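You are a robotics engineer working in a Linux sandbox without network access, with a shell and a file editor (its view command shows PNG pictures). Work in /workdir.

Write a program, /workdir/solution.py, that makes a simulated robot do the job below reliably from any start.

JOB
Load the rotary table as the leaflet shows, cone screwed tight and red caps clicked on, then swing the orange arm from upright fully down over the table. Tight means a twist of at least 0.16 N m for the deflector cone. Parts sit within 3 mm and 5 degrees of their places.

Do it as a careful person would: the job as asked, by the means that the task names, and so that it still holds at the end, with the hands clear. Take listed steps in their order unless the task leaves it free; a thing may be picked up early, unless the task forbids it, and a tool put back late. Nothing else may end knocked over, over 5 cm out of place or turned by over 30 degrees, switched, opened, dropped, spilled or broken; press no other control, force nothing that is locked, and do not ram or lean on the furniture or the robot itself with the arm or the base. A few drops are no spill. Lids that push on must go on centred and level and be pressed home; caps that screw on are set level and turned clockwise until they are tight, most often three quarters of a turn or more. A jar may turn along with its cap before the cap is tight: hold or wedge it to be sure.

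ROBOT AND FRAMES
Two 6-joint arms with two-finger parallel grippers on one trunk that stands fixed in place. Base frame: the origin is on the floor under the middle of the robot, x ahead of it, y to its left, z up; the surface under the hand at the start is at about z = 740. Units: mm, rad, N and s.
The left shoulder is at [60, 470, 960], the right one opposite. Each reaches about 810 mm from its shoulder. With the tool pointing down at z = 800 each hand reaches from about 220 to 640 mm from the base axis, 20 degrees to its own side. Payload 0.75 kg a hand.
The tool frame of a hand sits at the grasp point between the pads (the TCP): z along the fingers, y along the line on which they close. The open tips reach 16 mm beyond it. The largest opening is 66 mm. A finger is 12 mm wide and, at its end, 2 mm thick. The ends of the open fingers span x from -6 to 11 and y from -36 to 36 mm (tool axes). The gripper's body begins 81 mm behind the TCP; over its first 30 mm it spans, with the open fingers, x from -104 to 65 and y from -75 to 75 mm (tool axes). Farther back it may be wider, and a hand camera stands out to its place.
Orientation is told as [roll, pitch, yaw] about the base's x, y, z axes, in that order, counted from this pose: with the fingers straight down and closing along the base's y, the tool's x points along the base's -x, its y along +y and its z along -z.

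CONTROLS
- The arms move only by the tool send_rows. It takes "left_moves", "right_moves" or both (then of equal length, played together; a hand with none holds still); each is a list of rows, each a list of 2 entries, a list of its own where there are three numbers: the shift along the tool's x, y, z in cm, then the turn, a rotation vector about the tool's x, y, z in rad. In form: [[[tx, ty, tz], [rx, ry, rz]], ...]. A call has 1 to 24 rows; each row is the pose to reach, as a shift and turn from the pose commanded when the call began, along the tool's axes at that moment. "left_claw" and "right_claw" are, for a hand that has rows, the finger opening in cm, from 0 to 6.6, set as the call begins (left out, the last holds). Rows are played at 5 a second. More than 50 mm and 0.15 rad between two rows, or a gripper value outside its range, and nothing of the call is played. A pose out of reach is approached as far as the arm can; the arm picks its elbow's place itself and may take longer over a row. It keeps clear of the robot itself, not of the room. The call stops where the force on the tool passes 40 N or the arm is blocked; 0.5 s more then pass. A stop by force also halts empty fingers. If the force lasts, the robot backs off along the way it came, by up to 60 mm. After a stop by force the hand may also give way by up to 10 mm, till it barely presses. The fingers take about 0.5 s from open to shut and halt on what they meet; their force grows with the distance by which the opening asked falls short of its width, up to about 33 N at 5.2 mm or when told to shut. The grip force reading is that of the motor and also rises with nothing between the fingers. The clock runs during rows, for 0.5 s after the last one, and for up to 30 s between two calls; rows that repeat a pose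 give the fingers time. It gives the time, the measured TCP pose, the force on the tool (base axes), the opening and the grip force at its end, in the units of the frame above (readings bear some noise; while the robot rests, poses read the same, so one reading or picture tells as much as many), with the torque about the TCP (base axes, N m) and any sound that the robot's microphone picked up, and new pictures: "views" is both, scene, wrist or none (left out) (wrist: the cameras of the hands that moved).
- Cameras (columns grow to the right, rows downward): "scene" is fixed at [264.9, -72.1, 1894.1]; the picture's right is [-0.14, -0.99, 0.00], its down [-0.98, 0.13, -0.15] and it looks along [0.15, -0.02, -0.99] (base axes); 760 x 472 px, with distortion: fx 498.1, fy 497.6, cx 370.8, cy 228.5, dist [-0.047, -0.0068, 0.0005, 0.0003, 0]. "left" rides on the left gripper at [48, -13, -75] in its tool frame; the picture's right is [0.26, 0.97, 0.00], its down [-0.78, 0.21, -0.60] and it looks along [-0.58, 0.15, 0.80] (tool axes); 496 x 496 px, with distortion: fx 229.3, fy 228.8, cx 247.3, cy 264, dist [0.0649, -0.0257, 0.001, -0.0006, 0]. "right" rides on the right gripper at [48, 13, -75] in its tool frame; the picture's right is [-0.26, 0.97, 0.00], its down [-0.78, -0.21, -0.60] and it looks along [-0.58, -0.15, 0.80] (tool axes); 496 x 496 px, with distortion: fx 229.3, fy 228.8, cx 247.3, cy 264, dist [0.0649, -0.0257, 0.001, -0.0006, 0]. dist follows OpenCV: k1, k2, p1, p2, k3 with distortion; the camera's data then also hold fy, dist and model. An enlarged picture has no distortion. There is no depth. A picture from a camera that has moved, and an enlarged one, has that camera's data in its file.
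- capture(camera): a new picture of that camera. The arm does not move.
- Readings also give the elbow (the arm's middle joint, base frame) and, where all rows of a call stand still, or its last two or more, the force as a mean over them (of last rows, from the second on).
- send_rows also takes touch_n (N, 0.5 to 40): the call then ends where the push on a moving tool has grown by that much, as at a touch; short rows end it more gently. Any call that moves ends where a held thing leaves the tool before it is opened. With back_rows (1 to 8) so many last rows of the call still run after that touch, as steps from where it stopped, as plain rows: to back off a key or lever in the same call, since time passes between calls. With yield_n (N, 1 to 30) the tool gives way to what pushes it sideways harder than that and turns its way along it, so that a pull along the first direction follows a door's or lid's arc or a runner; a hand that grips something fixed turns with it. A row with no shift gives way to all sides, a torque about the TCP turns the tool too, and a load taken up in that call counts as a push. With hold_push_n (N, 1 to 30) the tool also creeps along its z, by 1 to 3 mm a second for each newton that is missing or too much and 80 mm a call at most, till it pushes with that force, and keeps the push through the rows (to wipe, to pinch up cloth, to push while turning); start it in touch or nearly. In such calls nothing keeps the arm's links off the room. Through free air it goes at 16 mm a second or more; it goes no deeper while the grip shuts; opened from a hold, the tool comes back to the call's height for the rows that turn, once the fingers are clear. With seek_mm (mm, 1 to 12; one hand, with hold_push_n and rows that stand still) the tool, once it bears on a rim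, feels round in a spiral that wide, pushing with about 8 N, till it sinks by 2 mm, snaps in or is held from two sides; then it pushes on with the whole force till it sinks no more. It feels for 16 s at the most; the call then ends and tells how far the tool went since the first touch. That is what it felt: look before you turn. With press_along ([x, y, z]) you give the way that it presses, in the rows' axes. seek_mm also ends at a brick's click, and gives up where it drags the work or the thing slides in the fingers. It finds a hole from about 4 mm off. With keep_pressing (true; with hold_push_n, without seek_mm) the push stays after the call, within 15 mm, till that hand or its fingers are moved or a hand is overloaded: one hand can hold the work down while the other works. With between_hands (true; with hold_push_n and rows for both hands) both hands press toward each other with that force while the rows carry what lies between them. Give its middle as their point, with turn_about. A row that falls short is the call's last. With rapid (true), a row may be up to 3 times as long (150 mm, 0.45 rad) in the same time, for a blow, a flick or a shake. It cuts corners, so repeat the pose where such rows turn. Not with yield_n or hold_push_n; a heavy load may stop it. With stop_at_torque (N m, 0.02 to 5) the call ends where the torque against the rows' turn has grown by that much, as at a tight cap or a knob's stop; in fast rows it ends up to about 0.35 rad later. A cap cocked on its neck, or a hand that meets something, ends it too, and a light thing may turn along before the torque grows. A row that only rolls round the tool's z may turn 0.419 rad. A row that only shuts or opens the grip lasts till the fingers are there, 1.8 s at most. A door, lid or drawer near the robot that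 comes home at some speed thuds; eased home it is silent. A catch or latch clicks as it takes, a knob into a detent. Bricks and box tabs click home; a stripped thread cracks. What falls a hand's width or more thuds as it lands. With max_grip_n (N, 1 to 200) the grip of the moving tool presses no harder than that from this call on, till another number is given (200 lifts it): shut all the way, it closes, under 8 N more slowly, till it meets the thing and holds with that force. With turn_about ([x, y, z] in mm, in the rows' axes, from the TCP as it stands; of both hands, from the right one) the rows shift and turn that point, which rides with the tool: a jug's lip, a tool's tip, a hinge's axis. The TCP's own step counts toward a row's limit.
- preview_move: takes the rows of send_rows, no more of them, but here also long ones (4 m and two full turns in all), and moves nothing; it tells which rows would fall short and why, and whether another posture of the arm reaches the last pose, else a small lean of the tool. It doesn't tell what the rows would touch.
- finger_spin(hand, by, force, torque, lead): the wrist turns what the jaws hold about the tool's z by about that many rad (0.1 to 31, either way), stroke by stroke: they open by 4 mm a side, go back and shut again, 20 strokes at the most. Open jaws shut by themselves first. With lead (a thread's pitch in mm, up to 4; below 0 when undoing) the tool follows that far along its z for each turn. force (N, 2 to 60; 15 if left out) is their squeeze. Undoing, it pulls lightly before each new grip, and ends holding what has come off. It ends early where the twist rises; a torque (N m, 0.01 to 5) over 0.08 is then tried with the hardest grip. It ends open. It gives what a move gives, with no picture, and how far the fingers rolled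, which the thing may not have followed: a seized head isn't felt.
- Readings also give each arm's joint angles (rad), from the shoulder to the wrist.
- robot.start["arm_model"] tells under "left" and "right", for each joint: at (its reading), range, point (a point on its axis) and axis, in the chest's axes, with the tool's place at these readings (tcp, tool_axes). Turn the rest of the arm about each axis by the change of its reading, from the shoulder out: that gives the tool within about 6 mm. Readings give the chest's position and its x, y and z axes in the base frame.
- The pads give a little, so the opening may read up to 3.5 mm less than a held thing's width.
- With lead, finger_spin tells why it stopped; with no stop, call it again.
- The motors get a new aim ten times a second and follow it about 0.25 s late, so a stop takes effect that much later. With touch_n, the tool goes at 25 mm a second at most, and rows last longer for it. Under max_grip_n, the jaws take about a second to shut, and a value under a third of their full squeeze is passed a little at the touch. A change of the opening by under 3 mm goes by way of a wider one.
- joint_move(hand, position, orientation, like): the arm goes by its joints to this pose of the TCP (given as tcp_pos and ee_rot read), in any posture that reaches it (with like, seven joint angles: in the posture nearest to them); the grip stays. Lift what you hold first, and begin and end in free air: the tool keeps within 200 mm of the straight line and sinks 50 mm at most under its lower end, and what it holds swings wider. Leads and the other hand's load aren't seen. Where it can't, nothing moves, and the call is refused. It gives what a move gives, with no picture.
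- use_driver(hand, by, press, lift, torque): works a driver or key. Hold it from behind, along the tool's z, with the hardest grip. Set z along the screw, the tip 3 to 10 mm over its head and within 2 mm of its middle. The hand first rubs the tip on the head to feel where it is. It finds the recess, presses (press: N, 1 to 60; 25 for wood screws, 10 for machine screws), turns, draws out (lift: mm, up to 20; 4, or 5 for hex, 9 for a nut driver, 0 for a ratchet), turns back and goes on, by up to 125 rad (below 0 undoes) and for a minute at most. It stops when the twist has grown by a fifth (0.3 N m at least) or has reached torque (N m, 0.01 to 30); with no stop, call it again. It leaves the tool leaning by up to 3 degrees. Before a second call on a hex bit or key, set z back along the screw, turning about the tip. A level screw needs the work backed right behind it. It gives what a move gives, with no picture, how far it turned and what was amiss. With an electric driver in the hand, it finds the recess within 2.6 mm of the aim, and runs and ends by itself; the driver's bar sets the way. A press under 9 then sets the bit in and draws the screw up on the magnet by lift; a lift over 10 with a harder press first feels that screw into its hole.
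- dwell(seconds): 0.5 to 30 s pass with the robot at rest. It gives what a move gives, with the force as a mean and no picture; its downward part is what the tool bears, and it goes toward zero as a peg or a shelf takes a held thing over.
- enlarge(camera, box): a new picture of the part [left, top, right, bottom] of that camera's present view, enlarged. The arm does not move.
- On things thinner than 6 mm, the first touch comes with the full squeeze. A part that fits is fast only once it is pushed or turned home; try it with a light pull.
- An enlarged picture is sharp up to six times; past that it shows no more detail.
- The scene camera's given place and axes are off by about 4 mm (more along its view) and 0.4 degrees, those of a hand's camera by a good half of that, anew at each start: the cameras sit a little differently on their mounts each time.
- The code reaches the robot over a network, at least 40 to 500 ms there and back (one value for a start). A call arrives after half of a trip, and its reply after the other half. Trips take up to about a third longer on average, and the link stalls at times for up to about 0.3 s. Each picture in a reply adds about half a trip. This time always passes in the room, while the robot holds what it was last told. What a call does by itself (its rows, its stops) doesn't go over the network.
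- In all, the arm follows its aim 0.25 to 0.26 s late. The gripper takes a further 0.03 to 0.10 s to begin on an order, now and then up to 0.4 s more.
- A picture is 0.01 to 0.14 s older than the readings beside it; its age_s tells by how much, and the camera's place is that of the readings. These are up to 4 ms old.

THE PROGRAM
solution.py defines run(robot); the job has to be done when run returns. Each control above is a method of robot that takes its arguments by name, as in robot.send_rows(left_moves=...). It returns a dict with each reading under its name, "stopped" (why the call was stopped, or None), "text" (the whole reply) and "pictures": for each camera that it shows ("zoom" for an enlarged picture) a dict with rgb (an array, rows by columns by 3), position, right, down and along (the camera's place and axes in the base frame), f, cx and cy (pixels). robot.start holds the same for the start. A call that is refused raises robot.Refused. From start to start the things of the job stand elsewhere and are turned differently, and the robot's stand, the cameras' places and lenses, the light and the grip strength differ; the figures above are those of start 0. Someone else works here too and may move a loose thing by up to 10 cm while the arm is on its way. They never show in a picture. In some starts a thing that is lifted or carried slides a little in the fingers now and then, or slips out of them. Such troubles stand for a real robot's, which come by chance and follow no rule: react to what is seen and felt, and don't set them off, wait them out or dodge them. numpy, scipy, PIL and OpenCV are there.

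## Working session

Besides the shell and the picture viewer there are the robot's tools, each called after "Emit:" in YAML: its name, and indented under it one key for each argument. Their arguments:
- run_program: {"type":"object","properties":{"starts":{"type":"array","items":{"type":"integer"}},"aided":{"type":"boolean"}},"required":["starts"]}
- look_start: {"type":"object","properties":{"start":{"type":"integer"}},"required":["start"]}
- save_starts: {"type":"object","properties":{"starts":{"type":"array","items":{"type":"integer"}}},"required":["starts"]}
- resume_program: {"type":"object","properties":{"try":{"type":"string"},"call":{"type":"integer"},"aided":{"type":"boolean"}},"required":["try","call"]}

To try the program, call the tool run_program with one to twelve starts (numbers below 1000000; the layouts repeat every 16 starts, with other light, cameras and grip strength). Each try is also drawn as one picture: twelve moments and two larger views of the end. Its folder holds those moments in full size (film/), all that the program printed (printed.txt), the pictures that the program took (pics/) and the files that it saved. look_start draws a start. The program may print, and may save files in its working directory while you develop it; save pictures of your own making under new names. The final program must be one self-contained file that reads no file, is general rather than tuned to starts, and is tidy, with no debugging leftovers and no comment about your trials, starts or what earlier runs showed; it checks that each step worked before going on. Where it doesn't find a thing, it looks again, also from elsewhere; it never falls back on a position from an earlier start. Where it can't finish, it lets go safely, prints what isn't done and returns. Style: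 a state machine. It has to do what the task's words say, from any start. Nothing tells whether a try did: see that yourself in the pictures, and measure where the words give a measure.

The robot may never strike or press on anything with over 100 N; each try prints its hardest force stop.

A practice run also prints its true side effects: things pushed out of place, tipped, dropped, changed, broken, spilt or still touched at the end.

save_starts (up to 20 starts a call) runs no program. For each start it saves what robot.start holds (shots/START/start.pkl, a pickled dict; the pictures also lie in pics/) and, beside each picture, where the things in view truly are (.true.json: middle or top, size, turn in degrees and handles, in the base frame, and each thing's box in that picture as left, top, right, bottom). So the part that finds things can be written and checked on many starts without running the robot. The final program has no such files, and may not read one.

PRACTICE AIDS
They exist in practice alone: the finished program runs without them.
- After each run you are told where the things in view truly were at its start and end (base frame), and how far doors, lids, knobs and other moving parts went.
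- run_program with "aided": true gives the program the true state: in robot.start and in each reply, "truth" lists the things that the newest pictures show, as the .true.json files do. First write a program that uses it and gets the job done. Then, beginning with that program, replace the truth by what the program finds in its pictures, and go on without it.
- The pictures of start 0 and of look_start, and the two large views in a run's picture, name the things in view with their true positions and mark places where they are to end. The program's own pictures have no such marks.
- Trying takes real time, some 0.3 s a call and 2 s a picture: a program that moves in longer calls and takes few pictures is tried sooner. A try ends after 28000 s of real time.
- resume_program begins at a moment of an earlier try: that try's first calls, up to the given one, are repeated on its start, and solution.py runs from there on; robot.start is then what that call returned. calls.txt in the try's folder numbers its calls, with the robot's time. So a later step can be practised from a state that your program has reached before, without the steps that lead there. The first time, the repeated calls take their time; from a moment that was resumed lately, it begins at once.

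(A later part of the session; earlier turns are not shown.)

```bash
cd /workdir; cat src/80_handling.py src/65_looking.py
```

```text
# ---------------------------------------------------------------- handling parts

PAD_GIVE = 1.2  # by how much the opening reads less than the width of what is held
AIMS = np.array([(x, y, 0) for x, y in product(np.arange(-3.5, 3.6, 0.5), repeat=2)])


def aligned(tool, old, new, point=(0, 0, 0)):
    """The tool pose that stands to a part at new as it stood to it at old, turned no more than it must be."""
    turn = turn_between(old[:3, 2], new[:3, 2])
    return pose(turn @ tool[:3, :3], apply(new, point) + turn @ (tool[:3, 3] - apply(old, point)))


def holds(arm, width):
    return abs(arm.width + PAD_GIVE - width) < 3.0


def close_on(arm, tool, away, width, force=200.0, slack=1.8):
    """Brings the open fingers in to a tool pose and shuts them on what should be of that width."""
    arm.come_to(shifted(tool, away), shifted(tool, 0.5 * away), point=PINCH, slack=np.array([slack, slack, 6.0]))
    arm.come_to(tool, point=PINCH, slack=slack, speed=45.0)
    note("at", apply(arm.tool(), PINCH) - apply(tool, PINCH))
    if (apply(arm.tool(), PINCH) - apply(tool, PINCH)) @ unit(away) > 4.5:
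        raise Trouble("the fingers met something on the way in")
    arm.grip(force)
    if not holds(arm, width):
        raise Trouble(f"the fingers shut to {arm.width:.0f} mm, not on the {width:.0f} mm expected")


def best_aim(misses):
    """Where, from the middle of a slot as it was seen, the way in is most likely to be found after these misses."""
    def chance(spots):
        return np.exp(-(np.linalg.norm(AIMS[:, None] - np.reshape(spots, (-1, 3)), axis=-1) / 1.9) ** 4)

    belief = np.exp(-(AIMS ** 2).sum(1) / 3) * np.prod(1 - 0.7 * chance(misses), axis=1)
    return AIMS[np.argmax(chance(AIMS) @ belief)]


def insert(arm, slot, tool, held, misses):
    """Touches down lightly with a held part until it finds the way into its slot, and presses it home. True if it got there."""
    def off():
        note("off", (arm.tool() @ held)[:3, 3] - foot, arm.read("force"), arm.width)
        return (arm.tool() @ held)[:3, 3] - foot

    foot, arm.link.heard = (tool @ held)[:3, 3], ""
    for _ in range(3):
        mouth = shifted(tool, best_aim(misses) + slot.entry * UP)
        arm.come_to(shifted(mouth, 10 * UP), shifted(mouth, 3.5 * UP), point=held[:3, 3], slack=np.array([1.3, 1.3, 9.0]))
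        note("halt", (arm.tool() @ held)[:3, 3] - foot, best_aim(misses))
        arm.move(shifted(mouth, -5 * UP), speed=22.0, push=(-1.5 * UP, foot), rest=1)
        there = off()
        if there[2] < slot.entry - 3:
            break
        misses.append(there * [1, 1, 0])
    if there[2] >= slot.entry - 3 or np.linalg.norm(there[:2]) > 5:
        return False
    arm.move(shifted(tool, 0.7 * there * [1, 1, 0]), speed=40.0)
    for force in slot.push + np.array([0, 4, 8, 14]):
        arm.press(force, foot)
        if off()[2] < 1.5 and (slot.shape is not CAP or "snap" in arm.link.heard):
            return True
    return False


def set_down(arm, tool, held):
    arm.move(shifted(tool, 8 * UP), speed=60.0)
    arm.move(shifted(tool, -1.5 * UP), speed=25.0, push=(-1.5 * UP, (tool @ held)[:3, 3]), rest=1)


# ---------------------------------------------------------------- screwing the cone on

SCREW_GRIP = Grip(CONE, 9.0, 0.0, -PINCH[0])
SCREW_OPENING = 48.0
STROKE = 2.6  # the wrist turns from this far to one side to as far to the other
PITCH = 1.25
FIRM_TWIST = 0.3  # what the wrist must read, its own friction included, for the cone to be tight for sure


def wound_back(arm, table, height):
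    """The tool pose, with the wrist turned back, at which to grip the cone when its foot is at a height; or None."""
    for spin in SPINS[::8]:
        q = arm.joints(table @ pose(None, height * UP) @ spin @ inverse(SCREW_GRIP.held))
        if q is not None:
            return arm.tool(np.r_[q[:5], -STROKE])
    return None


def stroke(arm):
    """Turns the gripped cone clockwise, in small steps once it resists. True if it is tight before the wrist has to go back."""
    wary, firm = 0, 0
    for _ in range(60):
        left = STROKE - arm.q[5]
        if firm == 2 or left < (0.1 if not wary else -0.25):
            break
        stopped = arm.roll(0.045, 0.025) if wary else arm.roll(min(left, 2.7), 0.12, stop_at_torque=0.12)
        if stopped and "torque" not in stopped:
            raise Trouble(stopped)
        twist = arm.read("wrist_torque")[2]
        note("twist", arm.q[5], twist, bool(stopped), arm.tool()[:3, 3], arm.read("force"))
        wary = 3 if stopped or twist > 0.16 else max(wary - 1, 0)
        firm = firm + 1 if twist >= FIRM_TWIST else 0
    return firm == 2


def tighten(arm, table, height):
    """Screws the cone down, stroke by stroke, from a height. The hand starts and ends open."""
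    for rise in [PICK_RISE] + [6.0] * 6:
        close_on(arm, wound_back(arm, table, height), rise * UP, SCREW_GRIP.width, 22.0, 1.2)
        arm.press(2.0, table[:3, 3])
        tight = stroke(arm)
        height = max(height - PITCH * STROKE / np.pi, HUB_TOP)
        arm.let_go(SCREW_OPENING)
        if tight:
            return
        arm.roll(-STROKE - arm.q[5], 0.4)
    raise Trouble("the cone does not get tight")


# ---------------------------------------------------------------- swinging the lever

LEVER_OPENING = 50.0
LEVER_DOWN = np.radians(87.0)
LEVER_AIM = np.radians(93.0)  # a little past its stop


def on_handle(world, angle, spin, lean):
    """The tool pose that pinches the handle; the handle can pivot between the fingers, which changes the lean."""
    return world.lever(angle) @ spin @ pose(hand_axes(0.0, lean), 178 * UP) @ pose(None, -PINCH * [1, 1, 0.5])


def plan_swing(arm, world, start):
    """The best way to take the lever down from an angle, as (cost, tool poses); or None."""
    angles = np.linspace(start, LEVER_AIM, 13)
    fixed = world.obstacles("lever").points
    rooms = [Obstacles([fixed, apply(world.lever(angle), BAR_CLOUD)], DISC_Z) for angle in angles]

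    def cost(k, spin, lean):
        tool = on_handle(world, angles[k], spin, lean)
        away = -60 * tool[:3, 2] * (k in (0, 12))
        effort = max(strain(arm.joints(tool)), strain(arm.joints(shifted(tool, away))))
        room = room_along(arm, rooms[k], tool, away, LEVER_OPENING if away.any() else 22.0) if effort < np.inf else 0
        return effort + max(12 - room, 0) / 2 + 2 * abs(tool[2, 2] + 0.45) if room >= LEAST_ROOM else np.inf

    choices = []
    for spin in SPINS:
        first, last = ([(cost(k, spin, lean), lean) for lean in np.arange(-2.0, 2.1, 0.2)] for k in (0, 12))
        choices += [(a + b + abs(end - begin) + 4 * abs(spin[1, 0]), spin, begin, end)
                    for (a, begin), (b, end) in product(first, last) if a + b < np.inf and abs(end - begin) < 1.7]
    for total, spin, begin, end in sorted(choices, key=lambda choice: choice[0])[:60]:
        leans = np.linspace(begin, end, 13)
        tools = [on_handle(world, angle, spin, lean) for angle, lean in zip(angles, leans)]
        if (all(cost(k, spin, leans[k]) < np.inf for k in range(1, 12))
                and np.abs(np.diff([arm.joints(tool) for tool in tools], axis=0)).max() < 0.5):
            return total, tools
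    return None


def lever_outline(eye):
    nozzle = pose(about_y(-np.pi / 2), [0, 0, 140])
    bar = [line([x, y, 25], [x, y, 154], 3.0, weight=0.5) for x, y in product((-11.5, 11.5), repeat=2)
           if (eye[0] * x > 130) != (eye[1] * y > 130)]
    return Edges.join([HANDLE.outline(eye), NOZZLE.outline(apply(inverse(nozzle), eye)).moved(nozzle)] + bar)


def lever_angle(view, world):
    """How far down the lever is in a picture, or None where it does not show."""
    def score(angle):
        return support(view, lever_outline, world.lever(angle), 1.0, view.fingers) or 0.0

    rough = max(np.radians(np.arange(-3, 94, 0.5)), key=score)
    fit = fit_edges(view, lever_outline, inverse(view.eye) @ world.lever(rough), [0.7, 0.7, 0.7, 0.003, 0.03, 0.003],
                    (6, 4, 3, 2, 2), view.fingers)
    bar = (inverse(world.table) @ view.eye @ fit.placed)[:3, 2]
    note("lever", view, fit, np.degrees([rough, np.arctan2(-bar[0], bar[2])]), score(rough))
    return np.arctan2(-bar[0], bar[2]) if fit.share > 0.25 else None
# ---------------------------------------------------------------- close looks from the hand

CLOSE_SCORE = 0.2


def spread_out(points, span):
    return (points[:, None] + circle(span, 0, 4)).reshape(-1, 3)


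def turned_about(placed, turn, point):
    return pose(rot(turn), point) @ pose(None, -point) @ placed


def in_the_way(view, hulls, points):
    """The fingers and those of the hulls that hide any of the points, in the camera's axes."""
    return view.fingers + [hull.moved(inverse(view.eye)) for hull in hulls if hull.hides(view.eye[:3, 3], points).any()]


def best_fit(view, shape, starts, span, sigma, hulls, axes=None):
    """Slides a part round each start, level or with axes across the picture, and refines the best places."""
    plane = np.eye(3)[:2] if axes is None else view.eye[:3, :2].T
    hits = [hit for start in starts for hit in slide(view, shape.outline, start, span, 0.8, hulls, 2, plane)]
    fits = [refine(view, shape, placed, sigma, hulls, 1.6, axes) for _, placed in sorted(hits, key=lambda hit: -hit[0])[:4]]
    return max(fits, key=lambda part: part.score, default=Part(shape, starts[0]))


def locate(arm, world, part, span=14.0):
    """Looks for a resting part near where it is thought to be, then also higher up and askew. The part as seen, or None."""
    shape, region = part.shape, spread_out(part.cloud[::3], span)
    view = arm.look(region, 5.0)
    view = view if shape.colour == "red" else world.unexplained(view, part)
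    hulls = in_the_way(view, world.knobs + world.bulk + world.solids(part), region)
    upright = abs(part.placed[2, 2]) > 0.99
    starts = [turned_about(part.placed, turn * UP, part.middle) for turn in (shape.phases if upright else (0, -0.15, 0.15))]
    seen = best_fit(view, shape, starts, span, at_rest(part.placed, 1.5, 0.02), hulls)
    note("locate", view, part, seen, hulls)
    if seen.score < 1.3 * CLOSE_SCORE:
        starts = [shifted(turned_about(start, turn, part.middle), rise * UP)
                  for start in starts[::2] for turn in [np.zeros(3), *circle(0.25, 0, 6)] for rise in (0, 10, 24)]
        askew = best_fit(view, shape, starts, span + 6, at_rest(part.placed, 5.0, 0.12), hulls)
        note("askew", view, part, askew, hulls)
        seen = askew if askew.score > 1.2 * seen.score else seen
    return seen if seen.score > CLOSE_SCORE and (shape.colour != "red" or has_colour(view, shape, seen.placed, hulls)) else None


def pinched(shape, held):
    """A part's pose in the tool frame once the fingers have squeezed it square between them."""
    axis = unit(held[:3, 2] * [1, 0, 1])
    return pose(turn_between(held[:3, 2], axis) @ held[:3, :3], apply(held, shape.middle) * [1, 0, 1] - shape.height / 2 * axis)


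def in_hand(view, shape, held):
    """The pose in the tool frame of a part that was held so but may have slid since, or None."""
    sigma, axes, best = [3, 1, 3, 0.02, 0.12, 0.02], view.tool[:3, :3], None
    axes = np.c_[np.cross(axes[:, 1], axes @ held[:3, 2]), axes[:, 1], axes @ held[:3, 2]]
    for span, pitches in ((4, [0]), (12, np.linspace(-0.6, 0.6, 9))):
        starts = [view.tool @ turned_about(held, [0, pitch, 0], PINCH) @ pose(about_z(phase))
                  for pitch in pitches for phase in shape.phases]
        seen = best_fit(view, shape, starts, span, sigma[:5] + [0.2], view.fingers, rot(rotvec(axes)))
        note("in hand", view, Part(shape, view.tool @ held), seen, view.fingers)
        best = seen if best is None or seen.score > 1.1 * best.score else best
        if best.score > 1.5 * CLOSE_SCORE:
            break
    return inverse(view.tool) @ best.placed if best.score > 0.7 * CLOSE_SCORE else None


def table_offset(view, world, slot, part):
    """How far from its place the hand sees the rotary table round a slot; part is the one that is at or over it."""
    eye, guide = view.eye[:3, 3], slot.guide
    twins = [other for other in world.parts if gap(other.placed, guide.placed)[0] < 3]
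    rings = RINGS.moved(world.table)
    rings = rings.only(~np.any([knob.hides(eye, rings.points, 0.8) for knob in world.knobs], axis=0))
    edges = Edges.join([rings, guide.shape.outline(apply(inverse(guide.placed), eye)).moved(guide.placed)])
    hulls = in_the_way(view, world.bulk + world.solids(*twins) + part.solids, edges.points)
    edges = edges.moved(inverse(slot.placed))
    scale = view.focal[0] / np.linalg.norm(eye - slot.placed[:3, 3])
    fit = fit_edges(view, lambda eye: edges, inverse(view.eye) @ slot.placed, [1.5, 1.5, 1.0, 0.004, 0.004, 0.004],
                    np.maximum(scale * np.array([2.4, 1.6, 1.0, 0.6, 0.5]), 1.5), hulls)
    offset = (view.eye @ fit.placed)[:3, 3] - slot.placed[:3, 3]
    note("offset", view, edges, fit, hulls, offset)
    return offset if fit.share > 0.3 and fit.count > 25 and np.linalg.norm(offset) < 4 else np.zeros(3)


def on_slot(arm, world, part, slot):
    """Looks at a part that should sit in a slot. The part as seen there, seated or stuck higher up, or None."""
    shape, there = part.shape, Part(part.shape, slot.placed)
    region = np.vstack([spread_out(there.cloud[::3], 8.0), apply(slot.guide.placed, circle(34))])
    view = arm.look(region, 5.0)
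    offset = table_offset(view, world, slot, there)
    below = [other for other in world.parts if gap(other.placed, slot.guide.placed)[0] < 3 and other.top < there.top]
    knobs = [knob for knob in world.knobs if shape is not CONE]
    hulls = in_the_way(view, knobs + world.bulk + world.solids(part, *below), there.cloud)
    starts = [shifted(slot.placed, offset + rise * UP) @ pose(about_z(phase))
              for rise in np.arange(-3, slot.entry + 3, 1.5) for phase in shape.phases]
    starts.sort(key=lambda placed: -(support(view, shape.outline, placed, 1.0, hulls) or 0))
    seen = max((refine(view, shape, placed, [0.4, 0.4, 2, 0.015, 0.015, 0.2], hulls, 1.2) for placed in starts[:3]),
               key=lambda part: part.score)
    note("on slot", view, Part(shape, shifted(slot.placed, offset)), seen, hulls)
    seen.placed = shifted(seen.placed, -offset)
    return seen if seen.score > CLOSE_SCORE else None
```

```bash
cd /workdir; cat src/45_world.py src/40_room.py src/35_parts.py; cat dev/plan.py
```

```text
# ---------------------------------------------------------------- what is where


class Part:
    """A part with its pose in the world; slot is its place on the rotary table once it is there."""

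    def __init__(self, shape, placed, score=0.0):
        self.shape, self.placed, self.score = shape, placed, score
        self.slot = None

    @property
    def middle(self):
        return apply(self.placed, self.shape.middle)

    @property
    def cloud(self):
        return apply(self.placed, self.shape.cloud)

    @property
    def hull(self):
        return self.shape.hull.moved(self.placed)

    @property
    def solids(self):
        return [solid.moved(self.placed) for solid in self.shape.solids]

    @property
    def top(self):
        return self.placed[2, 3] + self.shape.height

    @property
    def tilt(self):
        return np.arccos(np.clip(self.placed[2, 2], -1, 1))


class Slot:
    """A place for a part. On the rotary table, guide is what it goes into or onto, and entry the height
    above the place at which it begins to do so. push is the force that seats it."""

    def __init__(self, shape, placed, guide=None, entry=0.0, push=2.0, cost=0.0):
        self.shape, self.placed, self.guide, self.entry, self.push, self.cost = shape, placed, guide, entry, push, cost


def job_steps(table):
    """The places on the rotary table, step by step as in the leaflet."""
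    def ring(shapes, z, guides, push):
        return [Slot(shape, table @ pose(None, place + z * UP), guide, guide.top - DISC_Z - z, push)
                for shape, place, guide in zip(shapes, SOCKETS, guides)]

    sockets, arbors = ([Part(shape, table @ pose(None, place + z * UP)) for place in SOCKETS] for shape, z in ((SOCKET, 0), (ARBOR, 1)))
    gears = [LARGE_GEAR if colour == "blue" else SMALL_GEAR for colour in RING_COLOUR]
    return [[Slot(CONE, table @ pose(None, THREAD_TOP * UP), Part(HUB, table), STUD_TOP - THREAD_TOP, 3.0)],
            ring([ARBOR] * 6, 1.0, sockets, 5.0), ring(gears, 26.0, arbors, 4.0), ring([CAP] * 6, 43.0, arbors, 14.0)]


class World:
    """The rotary table, the fixtures round it and the parts."""

    def __init__(self, table):
        self.table = table
        self.steps = job_steps(table)
        self.fixtures = []
        self.parts = []
        self.border = None  # a prism round all that stood on the bench at first
        self.refuted = []  # what seemed a part from afar and was none from close by
        self.clouds = {"table": apply(table, TABLE_CLOUD), "lever": apply(self.lever(0.0), LEVER_CLOUD)}
        self.knobs = [hull.moved(table) for hull in TABLE_KNOBS]
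        self.bulk = [hull.moved(table) for hull in TABLE_BULK]
        self.strokes = [apply(table, points) for points in TABLE_STROKES]

    def lever(self, angle):
        """The lever's pose when it is swung down by an angle."""
        return self.table @ pose(about_y(-angle), HINGE)

    def add_fixture(self, fixture, placed):
        self.fixtures.append((fixture, placed))
        self.clouds[fixture.name] = apply(placed, fixture.cloud)
        self.knobs += [hull.moved(placed) for hull in fixture.knobs]
        self.bulk += [hull.moved(placed) for hull in fixture.bulk]
        self.strokes += [apply(placed, points) for points in fixture.strokes]

    def mark_border(self):
        points = self.obstacles().points
        points = points[points[:, 2] < BENCH_Z + 15] * [1, 1, 0]
        self.border = Hull(np.vstack([points + 500 * UP, points - 500 * UP]))

    def unexplained(self, view, *without):
        """The picture with all that is known blotted out."""
        return view.blotted([hull.corners for hull in self.knobs + self.solids(*without)], self.strokes)

    def solids(self, *without):
        return [solid for part in self.parts if part not in without for solid in part.solids]

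    def obstacles(self, *without, floor=BENCH_Z):
        return Obstacles([cloud for name, cloud in self.clouds.items() if name not in without]
                         + [part.cloud for part in self.parts if part not in without], floor)

    def around(self, part, placed):
        """The obstacles for a hand that takes or leaves a part at a pose."""
        lowest = apply(placed, part.shape.cloud)[:, 2].min()
        floor = self.floor(apply(placed, part.shape.middle))
        return self.obstacles(part, floor=lowest if lowest < floor + 6 else floor)

    def floor(self, point):
        """The height of the surface at a point."""
        local = apply(inverse(self.table), point)[:2]
        if np.linalg.norm(local) < DISC_RADIUS:
            return DISC_Z
        if (np.abs(local) < PLATE).all():
            return DISC_Z + PLATE_TOP
        for fixture, placed in self.fixtures:
            if (np.abs(apply(inverse(placed), point)[:2]) < fixture.half).all():
                return BENCH_Z + fixture.floor
        return BENCH_Z

    def is_bare(self, point, eye):
        """Whether the bench itself lies open at a point, as seen from the eye."""
        return self.floor(point) == BENCH_Z and not any(hull.hides(eye, point[None])[0] for hull in self.bulk[len(TABLE_BULK):])

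    def has_room_for(self, part):
        """Whether a part could be there: clear of all sockets, or standing in one."""
        return all(knob.distance(part.cloud).min() > -1.5 or np.linalg.norm((knob.corners.mean(0) - part.middle)[:2]) < 3
                   for knob in self.knobs)

    def replace(self, old, new):
        self.parts[self.parts.index(old)] = new

    def loose(self, shape=None):
        return [part for part in self.parts if part.slot is None and shape in (None, part.shape)]

    def steps_done(self):
        filled = {part.slot for part in self.parts}
        return next((k for k, step in enumerate(self.steps) if not filled.issuperset(step)), len(self.steps))

    def open_slots(self):
        """The empty places of the first step that is not done yet."""
        filled = {part.slot for part in self.parts}
        return [slot for step in self.steps[self.steps_done():][:1] for slot in step if slot not in filled]

    def missing(self):
        """The shapes of which fewer are known than the job needs."""
        return [shape for shape, count in NEEDED.items() if sum(part.shape is shape for part in self.parts) < count]
# ---------------------------------------------------------------- the hand's body


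def finger_hull(*sections):
    return Hull([(x, y, z) for z, xs, ys in sections for x in xs for y in ys])


# One finger, with y counted outward from where its pad is.
FINGER = [finger_hull((16.8, (-3, 8.5), (0, 2.5)), (-10, (-11, 15), (1, 14.5)), (-52, (-28, 29), (4, 27))),
          finger_hull((-52, (-28, 29), (4, 27)), (-62, (-26, 27), (4, 31)), (-77, (-22, 22), (4, 31)))]
# The rail, the motor, the wrist, and the unused camera on its bracket.
BODY = [Hull([(x, s * y, z) for s in (1, -1) for x, y, z in (
            (-21, 76, -76), (21, 76, -76), (-31, 15, -76), (-21, 76, -99), (21, 76, -99), (-40, 12, -99), (33, 18, -99))]),
        box((-42, 17), (-24, 24), (-142, -99)), drum(37, -235, -142),
        Hull([(x, y, z) for y in (-24, 24) for x, z in ((-103, -95), (-115, -121), (-74, -139), (-36, -139), (-60, -110))])]
BODY_MARGIN = 2.0  # the hand's body keeps this much more distance than its fingers
FOREARM_RADIUS = 42.0
# What each hand must keep out of: the robot's platform, its own arm's foot and the other arm where it is parked.
ROBOT = {side: [box((-250, 180), (-602, 602), (600, 835)), drum(85, 835, 1020).moved(pose(None, SHOULDER[side] * [1, 1, 0])),
                box((-250, 170), (-100 * s, -602 * s), (835, 1500))] for side, s in (("left", 1), ("right", -1))}


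def nominal_mount(side):
    """The pose of a hand's camera in its tool frame."""
    s = 1 if side == "left" else -1
    axes = np.array([[0.2557 * s, 0.9668, 0], [-0.776, 0.205 * s, -0.5965], [-0.5765, 0.1526 * s, 0.8027]])
    return pose(rot(rotvec(axes.T)), [47.7, -12.7 * s, -74.6])


HAND = {side: BODY + [box((-9.5, 9.5), (-9.5, 9.5), (-19, 0)).moved(nominal_mount(side))] for side in SHOULDER}
HAND_CORNERS = {side: np.vstack([hull.corners for hull in hulls]) for side, hulls in HAND.items()}


def finger_hulls(opening):
    """Both fingers' hulls in the tool frame."""
    sides = [pose(np.diag([1.0, s, 1.0]), [0, s * opening / 2, 0]) for s in (1, -1)]
    return [hull.moved(t) for t in sides for hull in FINGER]


class Obstacles:
    """Points on the things that a hand must keep clear of; the robot counts too, and all below the floor."""

    def __init__(self, clouds, floor):
        self.points = np.vstack(clouds)
        self.tree = cKDTree(self.points)
        self.floor = floor

    def near(self, centre, radius):
        offsets = self.points - centre
        return self.points[np.einsum("ij,ij->i", offsets, offsets) < radius ** 2]

    def clearance(self, side, tool, opening, load=None):
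        """The hand's distance from the nearest obstacle, up to 40 mm. The fingertips may go
        down to the floor; load is the hull of a carried thing, in the tool frame."""
        corners = apply(tool, HAND_CORNERS[side])
        tips = FINGER[0].corners + [0, opening / 2, 0]
        lowest = apply(tool, np.vstack([tips, tips * [1, -1, 1]] + ([load.corners] if load else [])))[:, 2].min()
        room = min(40.0, corners[:, 2].min() - self.floor - BODY_MARGIN, 5 + 4 * (lowest - self.floor),
                   *(hull.distance(corners).min() - 10 for hull in ROBOT[side]))
        points = apply(inverse(tool), self.near(apply(tool, [0, 0, -90]), 180)) if room > -5 else []
        if len(points):
            front, back = points[points[:, 2] > -100], points[points[:, 2] < -30]
            folded = np.c_[front[:, 0], np.abs(front[:, 1]) - opening / 2, front[:, 2]]
            room = min([room] + [hull.distance(folded).min(initial=40) for hull in FINGER]
                       + [hull.distance(back).min(initial=43) - BODY_MARGIN for hull in HAND[side]]
                       + ([load.distance(front).min(initial=40)] if load else []))
        return room

    def arm_clearance(self, side, q):
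        _, joints, _ = chain(side, q)
        spine = np.linspace(joints[2], joints[3], 12)
        return min(self.tree.query(spine, distance_upper_bound=120)[0].min(), 120) - FOREARM_RADIUS
# ---------------------------------------------------------------- the loose parts
# A part's frame sits in the middle of its foot, with z up its axis.


class Turned:
    """A part that is round about its axis, made of convex pieces given as (radius, height) corners."""

    phases = (0.0,)

    def __init__(self, name, pieces, rims, colour="steel", tilts=(0,), pinches=()):
        """tilts are the angles of the axis at which it can rest, pinches the heights at which to hold it."""
        self.name, self.pieces, self.rims, self.colour = name, pieces, rims, colour
        self.tilts, self.pinches = np.radians(tilts), pinches
        self.look = {"steel": {}, "dark": {"sense": 1}, "red": {"layer": "red", "sense": -1}}[colour]
        self.solids = [Hull(np.vstack([circle(r, z, 24) for r, z in piece])) for piece in pieces]
        self.profile = np.vstack(pieces)
        self.radius, self.height = self.profile.max(0)
        self.middle = np.array([0, 0, self.height / 2])
        self.hull = Hull(np.vstack([circle(r * 1.03, z) for r, z in self.profile]))
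        skin = np.vstack([(0, 0), self.profile, (0, self.height)])
        self.cloud = np.vstack([circle(r, z, max(6, int(r * 1.4))) for a, b in zip(skin, skin[1:])
                                for r, z in np.linspace(a, b, int(np.linalg.norm(b - a) / 6) + 1, endpoint=False) if r > 0])

    def radius_at(self, height):
        return np.interp(height, self.profile[:, 1], self.profile[:, 0])

    def resting(self, tilt, heading, spot):
        """Its pose when it rests on a spot, with its middle above that."""
        axes = about_z(heading) @ about_y(tilt)
        lowest = (self.profile @ [-np.sin(tilt), np.cos(tilt)]).min()
        return pose(axes, spot - (axes @ self.middle) * [1, 1, 0] - lowest * UP)

    def squared(self, placed):
        """The same pose, turned about the part's axis so that its y axis is level."""
        across = np.cross(UP, placed[:3, 2])
        if np.linalg.norm(across) < 0.3:
            return placed
        return pose(np.c_[np.cross(unit(across), placed[:3, 2]), unit(across), placed[:3, 2]], placed[:3, 3])

    def postures(self, tilt):
        """The headings worth telling apart at a tilt."""
        if abs(np.sin(tilt)) < 0.1:
            return self.phases
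        return np.linspace(0, 2 * np.pi, int(self.height * 0.4) + 12, endpoint=False)

    def outline(self, eye, step=1.0):
        """The edges seen from the eye: the rims, and the sides where they turn away."""
        edges = [rim(r, z, step, weight=weight) for r, z, weight in self.rims]
        bearing, distance = np.arctan2(eye[1], eye[0]), max(np.hypot(eye[0], eye[1]), 1e-6)
        for piece in self.pieces:
            for (r0, z0), (r1, z1) in zip(piece, piece[1:]):
                cosine = (r0 + (eye[2] - z0) * (r1 - r0) / max(z1 - z0, 1e-6)) / distance
                if z1 - z0 > 3 and abs(cosine) < 1:
                    for angle in bearing + np.arccos(cosine) * np.array([-1, 1]):
                        out = np.array([np.cos(angle), np.sin(angle), 0])
                        edges.append(line(r0 * out + z0 * UP, r1 * out + z1 * UP, step, out, **self.look))
        edges = Edges.join(edges)
        return edges.only(~np.any([solid.hides(eye, edges.points, -0.25) for solid in self.solids], axis=0))


class Gear(Turned):
    """A spur gear of module 2."""

    BORE, THICKNESS = 6.3, 16.0

    def __init__(self, name, teeth):
        tip = teeth + 2.0
        super().__init__(name, [[(tip, 0), (tip, self.THICKNESS)]], [], tilts=(0, 90), pinches=(9, 12))
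        self.phases = np.arange(4) * np.pi / 2 / teeth
        flank = np.array([(teeth - 2.5, 1.72), (teeth - 0.8, 1.7), (teeth + 0.6, 1.33), (tip, 0.68)])
        corners = np.vstack([flank * [1, -1], flank[::-1]])
        tooth = np.c_[np.sqrt(corners[:, 0] ** 2 - corners[:, 1] ** 2), corners[:, 1], np.zeros(8)]
        turns = [pose(about_z(2 * np.pi * k / teeth)) for k in range(teeth)]
        face = Edges.join([line(a, b, 2.0, weight=0.6) for a, b in zip(tooth, tooth[1:])])
        ridge = Edges.join([line(p, p + self.THICKNESS * UP, 4.0, weight=0.5) for p in tooth[3:5]]
                           + [line(a, b, 2.0, weight=0.5) for a, b in zip(tooth[2:5], tooth[3:6])])
        self.face = Edges.join([face.moved(t) for t in turns]).moved(pose(None, self.THICKNESS * UP))
        self.ridges = Edges.join([ridge.moved(t) for t in turns])

    def outline(self, eye, step=1.0):
        if eye[2] < self.THICKNESS / 2:
            flip = pose(DOWN * [-1, -1, 1], self.THICKNESS * UP)
            return self.outline(apply(flip, eye) + 1e-6 * UP, step).moved(flip)
        flat = (eye - self.ridges.points) * [1, 1, 0]
        facing = (unit(flat) * unit(self.ridges.points * [1, 1, 0])).sum(1) > 0.3
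        facing &= np.linalg.norm(flat, axis=1) > 0.15 * eye[2]
        return Edges.join([self.face, self.ridges.only(facing), rim(self.BORE + 1, self.THICKNESS, step),
                           rim(self.BORE, self.THICKNESS - 1, step)])


ARBOR = Turned("arbor", [[(4.1, 0), (4.95, 0.8), (4.95, 17)], [(11, 17), (11, 25)], [(6, 25), (6, 55.8), (4.8, 57)]],
               [(4.95, 0.8, 1), (11, 17, 1), (11, 25, 1), (6, 25, 0.5), (6, 55.8, 1), (4.8, 57, 1)],
               "steel", (0, 99.2), (39, 48))
CAP = Turned("cap", [[(10.5, 0), (10.5, 18.2), (8.7, 20)]],
             [(6.5, 0, 1), (10.5, 0, 1), (10.5, 15.1, 0.5), (10.5, 18.2, 1), (8.7, 20, 1)], "red", (0, 90, 180), (10, 14))
CONE = Turned("cone", [[(18, 0), (18, 16)], [(17, 16.3), (1.8, 34)]], [(18, 0, 1), (17, 16.3, 1), (1.8, 34, 1)],
              "dark", (0, 90, 131.6), (9, 12))
SMALL_GEAR, LARGE_GEAR = Gear("small gear", 14), Gear("large gear", 24)
SOCKET = Turned("socket", [[(12, 0), (12, SOCKET_TOP)]], [(12, 0, 1), (12, SOCKET_TOP, 1), (6.3, SOCKET_TOP, 1)], "dark")
HUB = Turned("hub", [[(14, 0), (14, HUB_TOP)], [(3.3, HUB_TOP), (3.3, STUD_TOP)]], [(14, 0, 1), (14, HUB_TOP, 1), (3.3, STUD_TOP, 1)])
HANDLE = Turned("handle", [[(11, 157), (11, 195), (9, 197)]], [(11, 157, 1), (11, 195, 1), (9, 197, 1)], "dark")
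NOZZLE = Turned("nozzle", [[(9.5, 12), (9.5, 28)], [(6.5, 28), (6.5, 44)]], [(9.5, 28, 1), (6.5, 44, 1)])
NEEDED = {CONE: 1, ARBOR: 6, SMALL_GEAR: 3, LARGE_GEAR: 3, CAP: 6}
from det import *
S={s.name:s for s in NEEDED}
class FL: pass
def mkworld(s):
    table,eye=pickle.load(open(glob.glob(f'/workdir/runs/01[23]_start{s}')[0]+'/bench.pkl','rb')); w=fixtures(s,table,None,None)
    w.parts=[Part(S[n],T,sc) for n,T,sc in pickle.load(open(f'/workdir/dev/cache/parts{s}.pkl','rb'))]
    if s==14: w.parts.append(Part(SMALL_GEAR,table@pose(None,[205,-25,-48]),.5))
    w.mark_border(); link=FL(); link.readings=pickle.load(open('/workdir/shots/0/start.pkl','rb'))
    arms=[Arm(link,x) for x in ('right','left')]; arms[0].sightings=[1]
    return w,arms
def desc(g): return 'l%.2f'%np.arctan2(*(-g.held[[0,2],2]*[1,1])) 
if __name__=='__main__':
  for s in map(int,sys.argv[1:]):
    w,arms=mkworld(s); P=Planner(w,arms); out=[]; t0=time.time(); worst=0; at={a.side:PARK[a.side] for a in arms}
    for n in range(40):
        if not w.open_slots(): break
        t=time.time(); m=P.next_move(); worst=max(worst,time.time()-t)
        if m is None: out.append('STUCK %s'%[(p.shape.name,p.middle-w.table[:3,3]) for p in w.loose() if p.shape in [x.shape for x in w.open_slots()]]); break
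        a=m.arm; a.sightings=[1]; direct=m.slot in w.open_slots(); fl=''
        for b in arms:
            if b is not a and at[b.side] is not PARK[b.side]:
                if plan_route(b,w.obstacles(floor=760),PARK[b.side],40,start=at[b.side]) is None: fl+='!park'
                at[b.side]=PARK[b.side]
        if plan_route(a,w.obstacles(floor=760),m.pick.hover,m.pick.opening,start=at[a.side]) is None: fl+='!to'
        pl=P.best_place(a,m.part,m.grip.held,m.grip.width,[m.slot])[2]
        if plan_route(a,w.obstacles(m.part,floor=760),pl.hover,m.grip.width,m.part.shape.hull.moved(m.grip.held),start=m.pick.hover) is None: fl+='!carry'
        at[a.side]=pl.hover
        out.append('%s%s%s:%.1f%s%s'%(a.side[0].upper() if a.side=='left' else '',m.part.shape.name[:2],'' if direct else '~%s'%(m.slot.placed[:2,3]-w.table[:2,3]).round(),m.cost,(desc(m.grip) if m.cost>4 else '')+('' if m.grip in GRIPS[m.part.shape] else 'T%.1f'%m.pick.room),fl))
        w.parts.remove(m.part); w.parts.append(Part(m.part.shape,m.slot.placed)); w.parts[-1].slot=m.slot if direct else None
    print(s,w.table[:2,3].round(),'t %.0f worst %.1f'%(time.time()-t0,worst),' '.join(out),flush=True)
```

```bash
cd /workdir; cat src/30_things.py; cat dev/diag2.py; cat dev/lib.py; ls shots/0 shots/0/pics; cat dev/build.py
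```

```text
# ---------------------------------------------------------------- the things that stay where they are

BENCH_Z = 740.0


def box_cloud(x, y, z, step=7.0):
    """Points on the sides and top of a box."""
    ticks = [np.linspace(a, b, int(np.ceil((b - a) / step)) + 1) for a, b in (x, y, z)]
    grid = np.stack(np.meshgrid(*ticks), -1).reshape(-1, 3)
    return grid[np.isin(grid[:, 0], x) | np.isin(grid[:, 1], y) | (grid[:, 2] == z[1])]


def drum_cloud(radius, low, high, step=4.0):
    count = max(8, int(2 * np.pi * radius / step))
    wall = [circle(radius, z, count) for z in np.linspace(low, high, int(np.ceil((high - low) / 8)) + 1)]
    lid = [circle(r, high, max(1, int(2 * np.pi * r / 12))) for r in np.arange(0, radius - 4, 12.0)]
    return np.vstack(wall + lid)


def frame(corners, step, **look):
    corners = np.asarray(corners, float)
    return Edges.join([line(a, b, step, unit((a + b) / 2 - corners.mean(0)), **look)
                       for a, b in zip(corners, np.roll(corners, -1, 0))])


def rectangle(x, y, z, step, **look):
    return frame([(x, y, z), (-x, y, z), (-x, -y, z), (x, -y, z)], step, **look)


# The rotary table's frame sits on top of the disc, in the middle, with x towards the orange arm's post.
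DISC_Z = BENCH_Z + 48.0
DISC_RADIUS = 110.0
SOCKETS = circle(78.0, 0.0, 6, np.pi / 6)
RING_COLOUR = ["blue", "yellow"] * 3
RING_RADII = {"blue": (26.1, 29.15), "yellow": (16.5, 20.1)}
SOCKET_TOP = 18.0
HUB_TOP = 12.0
THREAD_TOP = 15.2
STUD_TOP = 22.0
HINGE = np.array([140.0, 0.0, 120.0])
RINGS = Edges.join([rim(radius, 0.0, 3.0, sense=sense, layer=colour).moved(pose(None, place))
                    for place, colour in zip(SOCKETS, RING_COLOUR)
                    for radius, sense in zip(RING_RADII[colour], (1, -1))])
PLATE, PLATE_TOP = (114.5, 124.5), -36.0
BOLTS = np.array([(x, y, PLATE_TOP) for x in (-104, 104) for y in (-114, 114)])
TABLE_KNOBS = ([drum(12.0, 0.0, SOCKET_TOP).moved(pose(None, place)) for place in SOCKETS] + [drum(14.0, 0.0, HUB_TOP)]
               + [drum(6.5, 0.0, 7.0).moved(pose(None, place)) for place in BOLTS])
TABLE_BULK = [Hull(np.vstack([circle(DISC_RADIUS, z, 32) for z in (-20, -1.5)])), box((121, 162), (-23, 23), (-40, 138)),
              box((128, 152), (-12, 12), (138, 317))]
TABLE_STROKES = ([rectangle(*PLATE, z, 4.0).points for z in (-48, PLATE_TOP)]
                 + [rectangle(27, 40, z, 4.0).points + [141, 0, 0] for z in (-48, PLATE_TOP)]
                 + [circle(DISC_RADIUS, 0, 150)]
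                 + [circle(radius, 0, 60) + place for place, colour in zip(SOCKETS, RING_COLOUR) for radius in RING_RADII[colour]])
TABLE_CLOUD = np.vstack([rectangle(PLATE[0] - k, PLATE[1] - k, PLATE_TOP, 3.0 + k / 2).points for k in (0, 6)]
                        + [drum_cloud(DISC_RADIUS, -22, 0, 5.0), box_cloud((114, 168), (-40, 40), (PLATE_TOP, PLATE_TOP), 4.0),
                           box_cloud((121.5, 160.5), (-22, 22), (PLATE_TOP, 139), 5.0), box_cloud((132, 148), (-30, 30), (112, 128)),
                           drum_cloud(14, 6, HUB_TOP), drum_cloud(4, 16, STUD_TOP)]
                        + [drum_cloud(12, 10, SOCKET_TOP) + place for place in SOCKETS]
                        + [drum_cloud(6.5, 7, 7) + place for place in BOLTS])
# The orange arm, the lever for short, with its nozzle and hose; its frame sits on the hinge with z up the bar.
BAR_CLOUD = np.vstack([box_cloud((-12, 12), (-12, 12), (0, 157)), box_cloud((-44, -12), (-8, 8), (132, 148)),
                       box_cloud((12, 42), (-4, 4), (40, 148), 10.0)])
LEVER_CLOUD = np.vstack([BAR_CLOUD, drum_cloud(11, 157, 197)])


class Fixture:
    """A tray, rack or stand. half is half its length and width, floor the height at which parts lie on it."""

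    def __init__(self, name, edges, cloud, half, floor, knobs=(), bulk=()):
        self.name, self.edges, self.cloud, self.half, self.floor = name, edges, cloud, half, floor
        self.knobs, self.bulk = knobs, bulk
        self.strokes = [] if bulk else [rectangle(half[0] - k, half[1] - k, z, 4.0).points for k, z in ((0, 0), (1.5, 9))]

    def outline(self, eye):
        return self.edges


def tray(name, x, y):
    edges = Edges.join([rectangle(x - inset, y - inset, 10, 5.0, sense=sense) for inset, sense in ((0.2, -1), (2.8, 1))])
    return Fixture(name, edges, np.vstack([rectangle(x - k, y - k, 11, 2.5).points for k in (0, 3)]), (x, y), 4.0)


def rack():
    places = [pose(None, [x, y, 0]) for x in (-26, 26) for y in (-52, 0, 52)]
    edges = Edges.join([rectangle(54, 80, 8, 5.0)] + [rim(9, 26, 5.0).moved(t) for t in places])
    cloud = np.vstack([rectangle(54, 80, 8, 3.0).points] + [apply(t, drum_cloud(9, 16, 26)) for t in places])
    return Fixture("rack", edges, cloud, (54, 80), 8.0, [drum(9, 8, 26).moved(t) for t in places])


def leaflet():
    corners = np.array([(0, 210, 1), (140, 210, 270), (140, -210, 270), (0, -210, 1)], float)
    cloud = np.vstack([line(a, a * [1, -1, 1], 8.0).points for a in np.linspace(corners[0], corners[1], 26)])
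    return Fixture("leaflet", frame(corners, 6.0), cloud, (0, 0), 0.0,
                   bulk=[Hull(np.vstack([corners, [(200, 210, 0), (200, -210, 0)]]))])


FIXTURES = [leaflet(), tray("blue tray", 85, 130), rack(), tray("steel tray", 65, 105)]
from plan import *
cases={1:[(209,-12)],2:[(192,93)],9:[(150,64),(200,70)],10:[(181,121)],13:[(126,153)],14:[(188,87),(205,-25)],15:[(38,355)]}
def comp(ob,side,tool,opening):
    corners=apply(tool,HAND_CORNERS[side]); P=apply(inverse(tool),ob.near(apply(tool,[0,0,-90]),220))
    folded=np.c_[P[:,0],np.abs(P[:,1])-opening/2,P[:,2]]
    return np.array([corners[:,2].min()-ob.floor]+[h.distance(folded).min() for h in FINGER]+[h.distance(P).min() for h in HAND[side]])
rng=np.random.default_rng(0)
for s,L in cases.items():
    w,arms=mkworld(s)
    for xy in L:
        p=min(w.parts,key=lambda p:np.linalg.norm(p.middle[:2]-w.table[:2,3]-xy)); w2=copy(w); w2.parts=[p]; ob=w2.around(p,p.placed)
        print(s,p.shape.name,p.middle)
        for a in arms:
          for rmax in (0,.45):
            def ev(x):
                sp,lean,roll,h=x; g=Grip(p.shape,h,lean); tool=p.shape.squared(p.placed)@pose(about_z(sp))@inverse(g.held)@pose(None,PINCH)@pose(rot([roll,0,0]))@pose(None,-PINCH)
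                q=a.joints(tool)
                if q is None or tool[2,2]>-.1: return -99,x,None,None,None
                op=min(g.width+7,66); return min(ob.clearance(a.side,tool,op),ob.arm_clearance(a.side,q)),x,q,tool,op
            lo=np.array([-4,-1.5 if p.tilt<.5 else -2.6,-rmax,p.shape.pinches[0]]); hi=np.array([4,1.5 if p.tilt<.5 else 2.6,rmax,p.shape.pinches[1]+1])
            R=sorted([ev(x) for x in rng.uniform(lo,hi,(2500,4))],key=lambda r:-r[0])[:5]
            if R[0][2] is None: continue
            for sc in (.1,.05,.03,.01):
                R=[max([r]+[ev(np.clip(r[1]+rng.normal(0,sc,4)*[1,1,1,15],lo,hi)) for _ in range(50)],key=lambda r:r[0]) for r in R]
            r=max(R,key=lambda r:r[0]); print('   ',a.side,'room %.1f'%r[0],r[1],'q',r[2],'arm %.0f'%ob.arm_clearance(a.side,r[2]),comp(ob,a.side,r[3],r[4]).round())
"""Dev: loads all source parts and the hooks into one namespace."""
import glob, sys
sys.path.insert(0,'/workdir/dev')
for _f in sorted(glob.glob('/workdir/src/*.py'))+['/workdir/dev/hooks.py']:
    exec(compile(open(_f).read(), _f, 'exec'))
import rec, lib as _lib
def rpose(r,side): return pose(Rotation.from_euler('xyz',r[side+'_ee_rot']).as_matrix()@DOWN, r[side+'_tcp_pos'])
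def rq(r,side): return np.delete(r[side+'_joint angles'],2)*JOINT_SIGN[side]
class Replay:
    """Offline robot: answers picture calls with the next recorded picture."""
    class Refused(Exception): pass
    def __init__(s,d,n): s.d=d; s.R=rec.load(d); s.n=n
    def __getattr__(s,name):
        def call(**kw):
            while True:
                s.n+=1; e=s.R[s.n]
                if e[1]==name or {e[1],name}=={'capture','enlarge'}: break
            r=dict(e[3]); r['pictures']={c:rec.pic(s.d,e,c) for c in r['pictures']}
            if r['pictures']: p=list(r['pictures'].values())[0]; r['pictures']={k:p for k in ('zoom','left','right','scene')}
            return r
        return call
def snap(d,n,name=''):
    f=sorted(glob.glob('%s/snap/%04d_*%s.pkl'%(d,n,name)))[-1]; job,state=undump(f,Replay(d,n)); _lib._S['job']=job; return job
shots/0:
pics
start.pkl

shots/0/pics:
000_left.json
000_left.png
000_left.true.json
000_right.json
000_right.png
000_right.true.json
000_scene.json
000_scene.png
000_scene.true.json
"""python3 dev/build.py [dev|final]: writes solution.py from the source parts."""
import sys,glob,re,ast
mode=sys.argv[1]
src='\n\n'.join(open(f).read().strip('\n')+'\n' for f in sorted(glob.glob('/workdir/src/*.py')))
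if mode=='final':
    tree=ast.parse(src); lines=src.split('\n'); drop=set()
    for n in ast.walk(tree):
        if isinstance(n,ast.Expr) and isinstance(n.value,ast.Call) and getattr(n.value.func,'id','')=='note': drop|=set(range(n.lineno-1,n.end_lineno))
    src='\n'.join(l for i,l in enumerate(lines) if i not in drop); ast.parse(src); assert 'note(' not in src
else:
    src+='\n\nimport sys; sys.path.insert(0,"/workdir/dev")\nexec(open("/workdir/dev/hooks.py").read())\n'
    if len(sys.argv)>2: src+=open(sys.argv[2]).read()
open('/workdir/solution.py','w').write(src); print(len(src.split('\n')),'lines')
```

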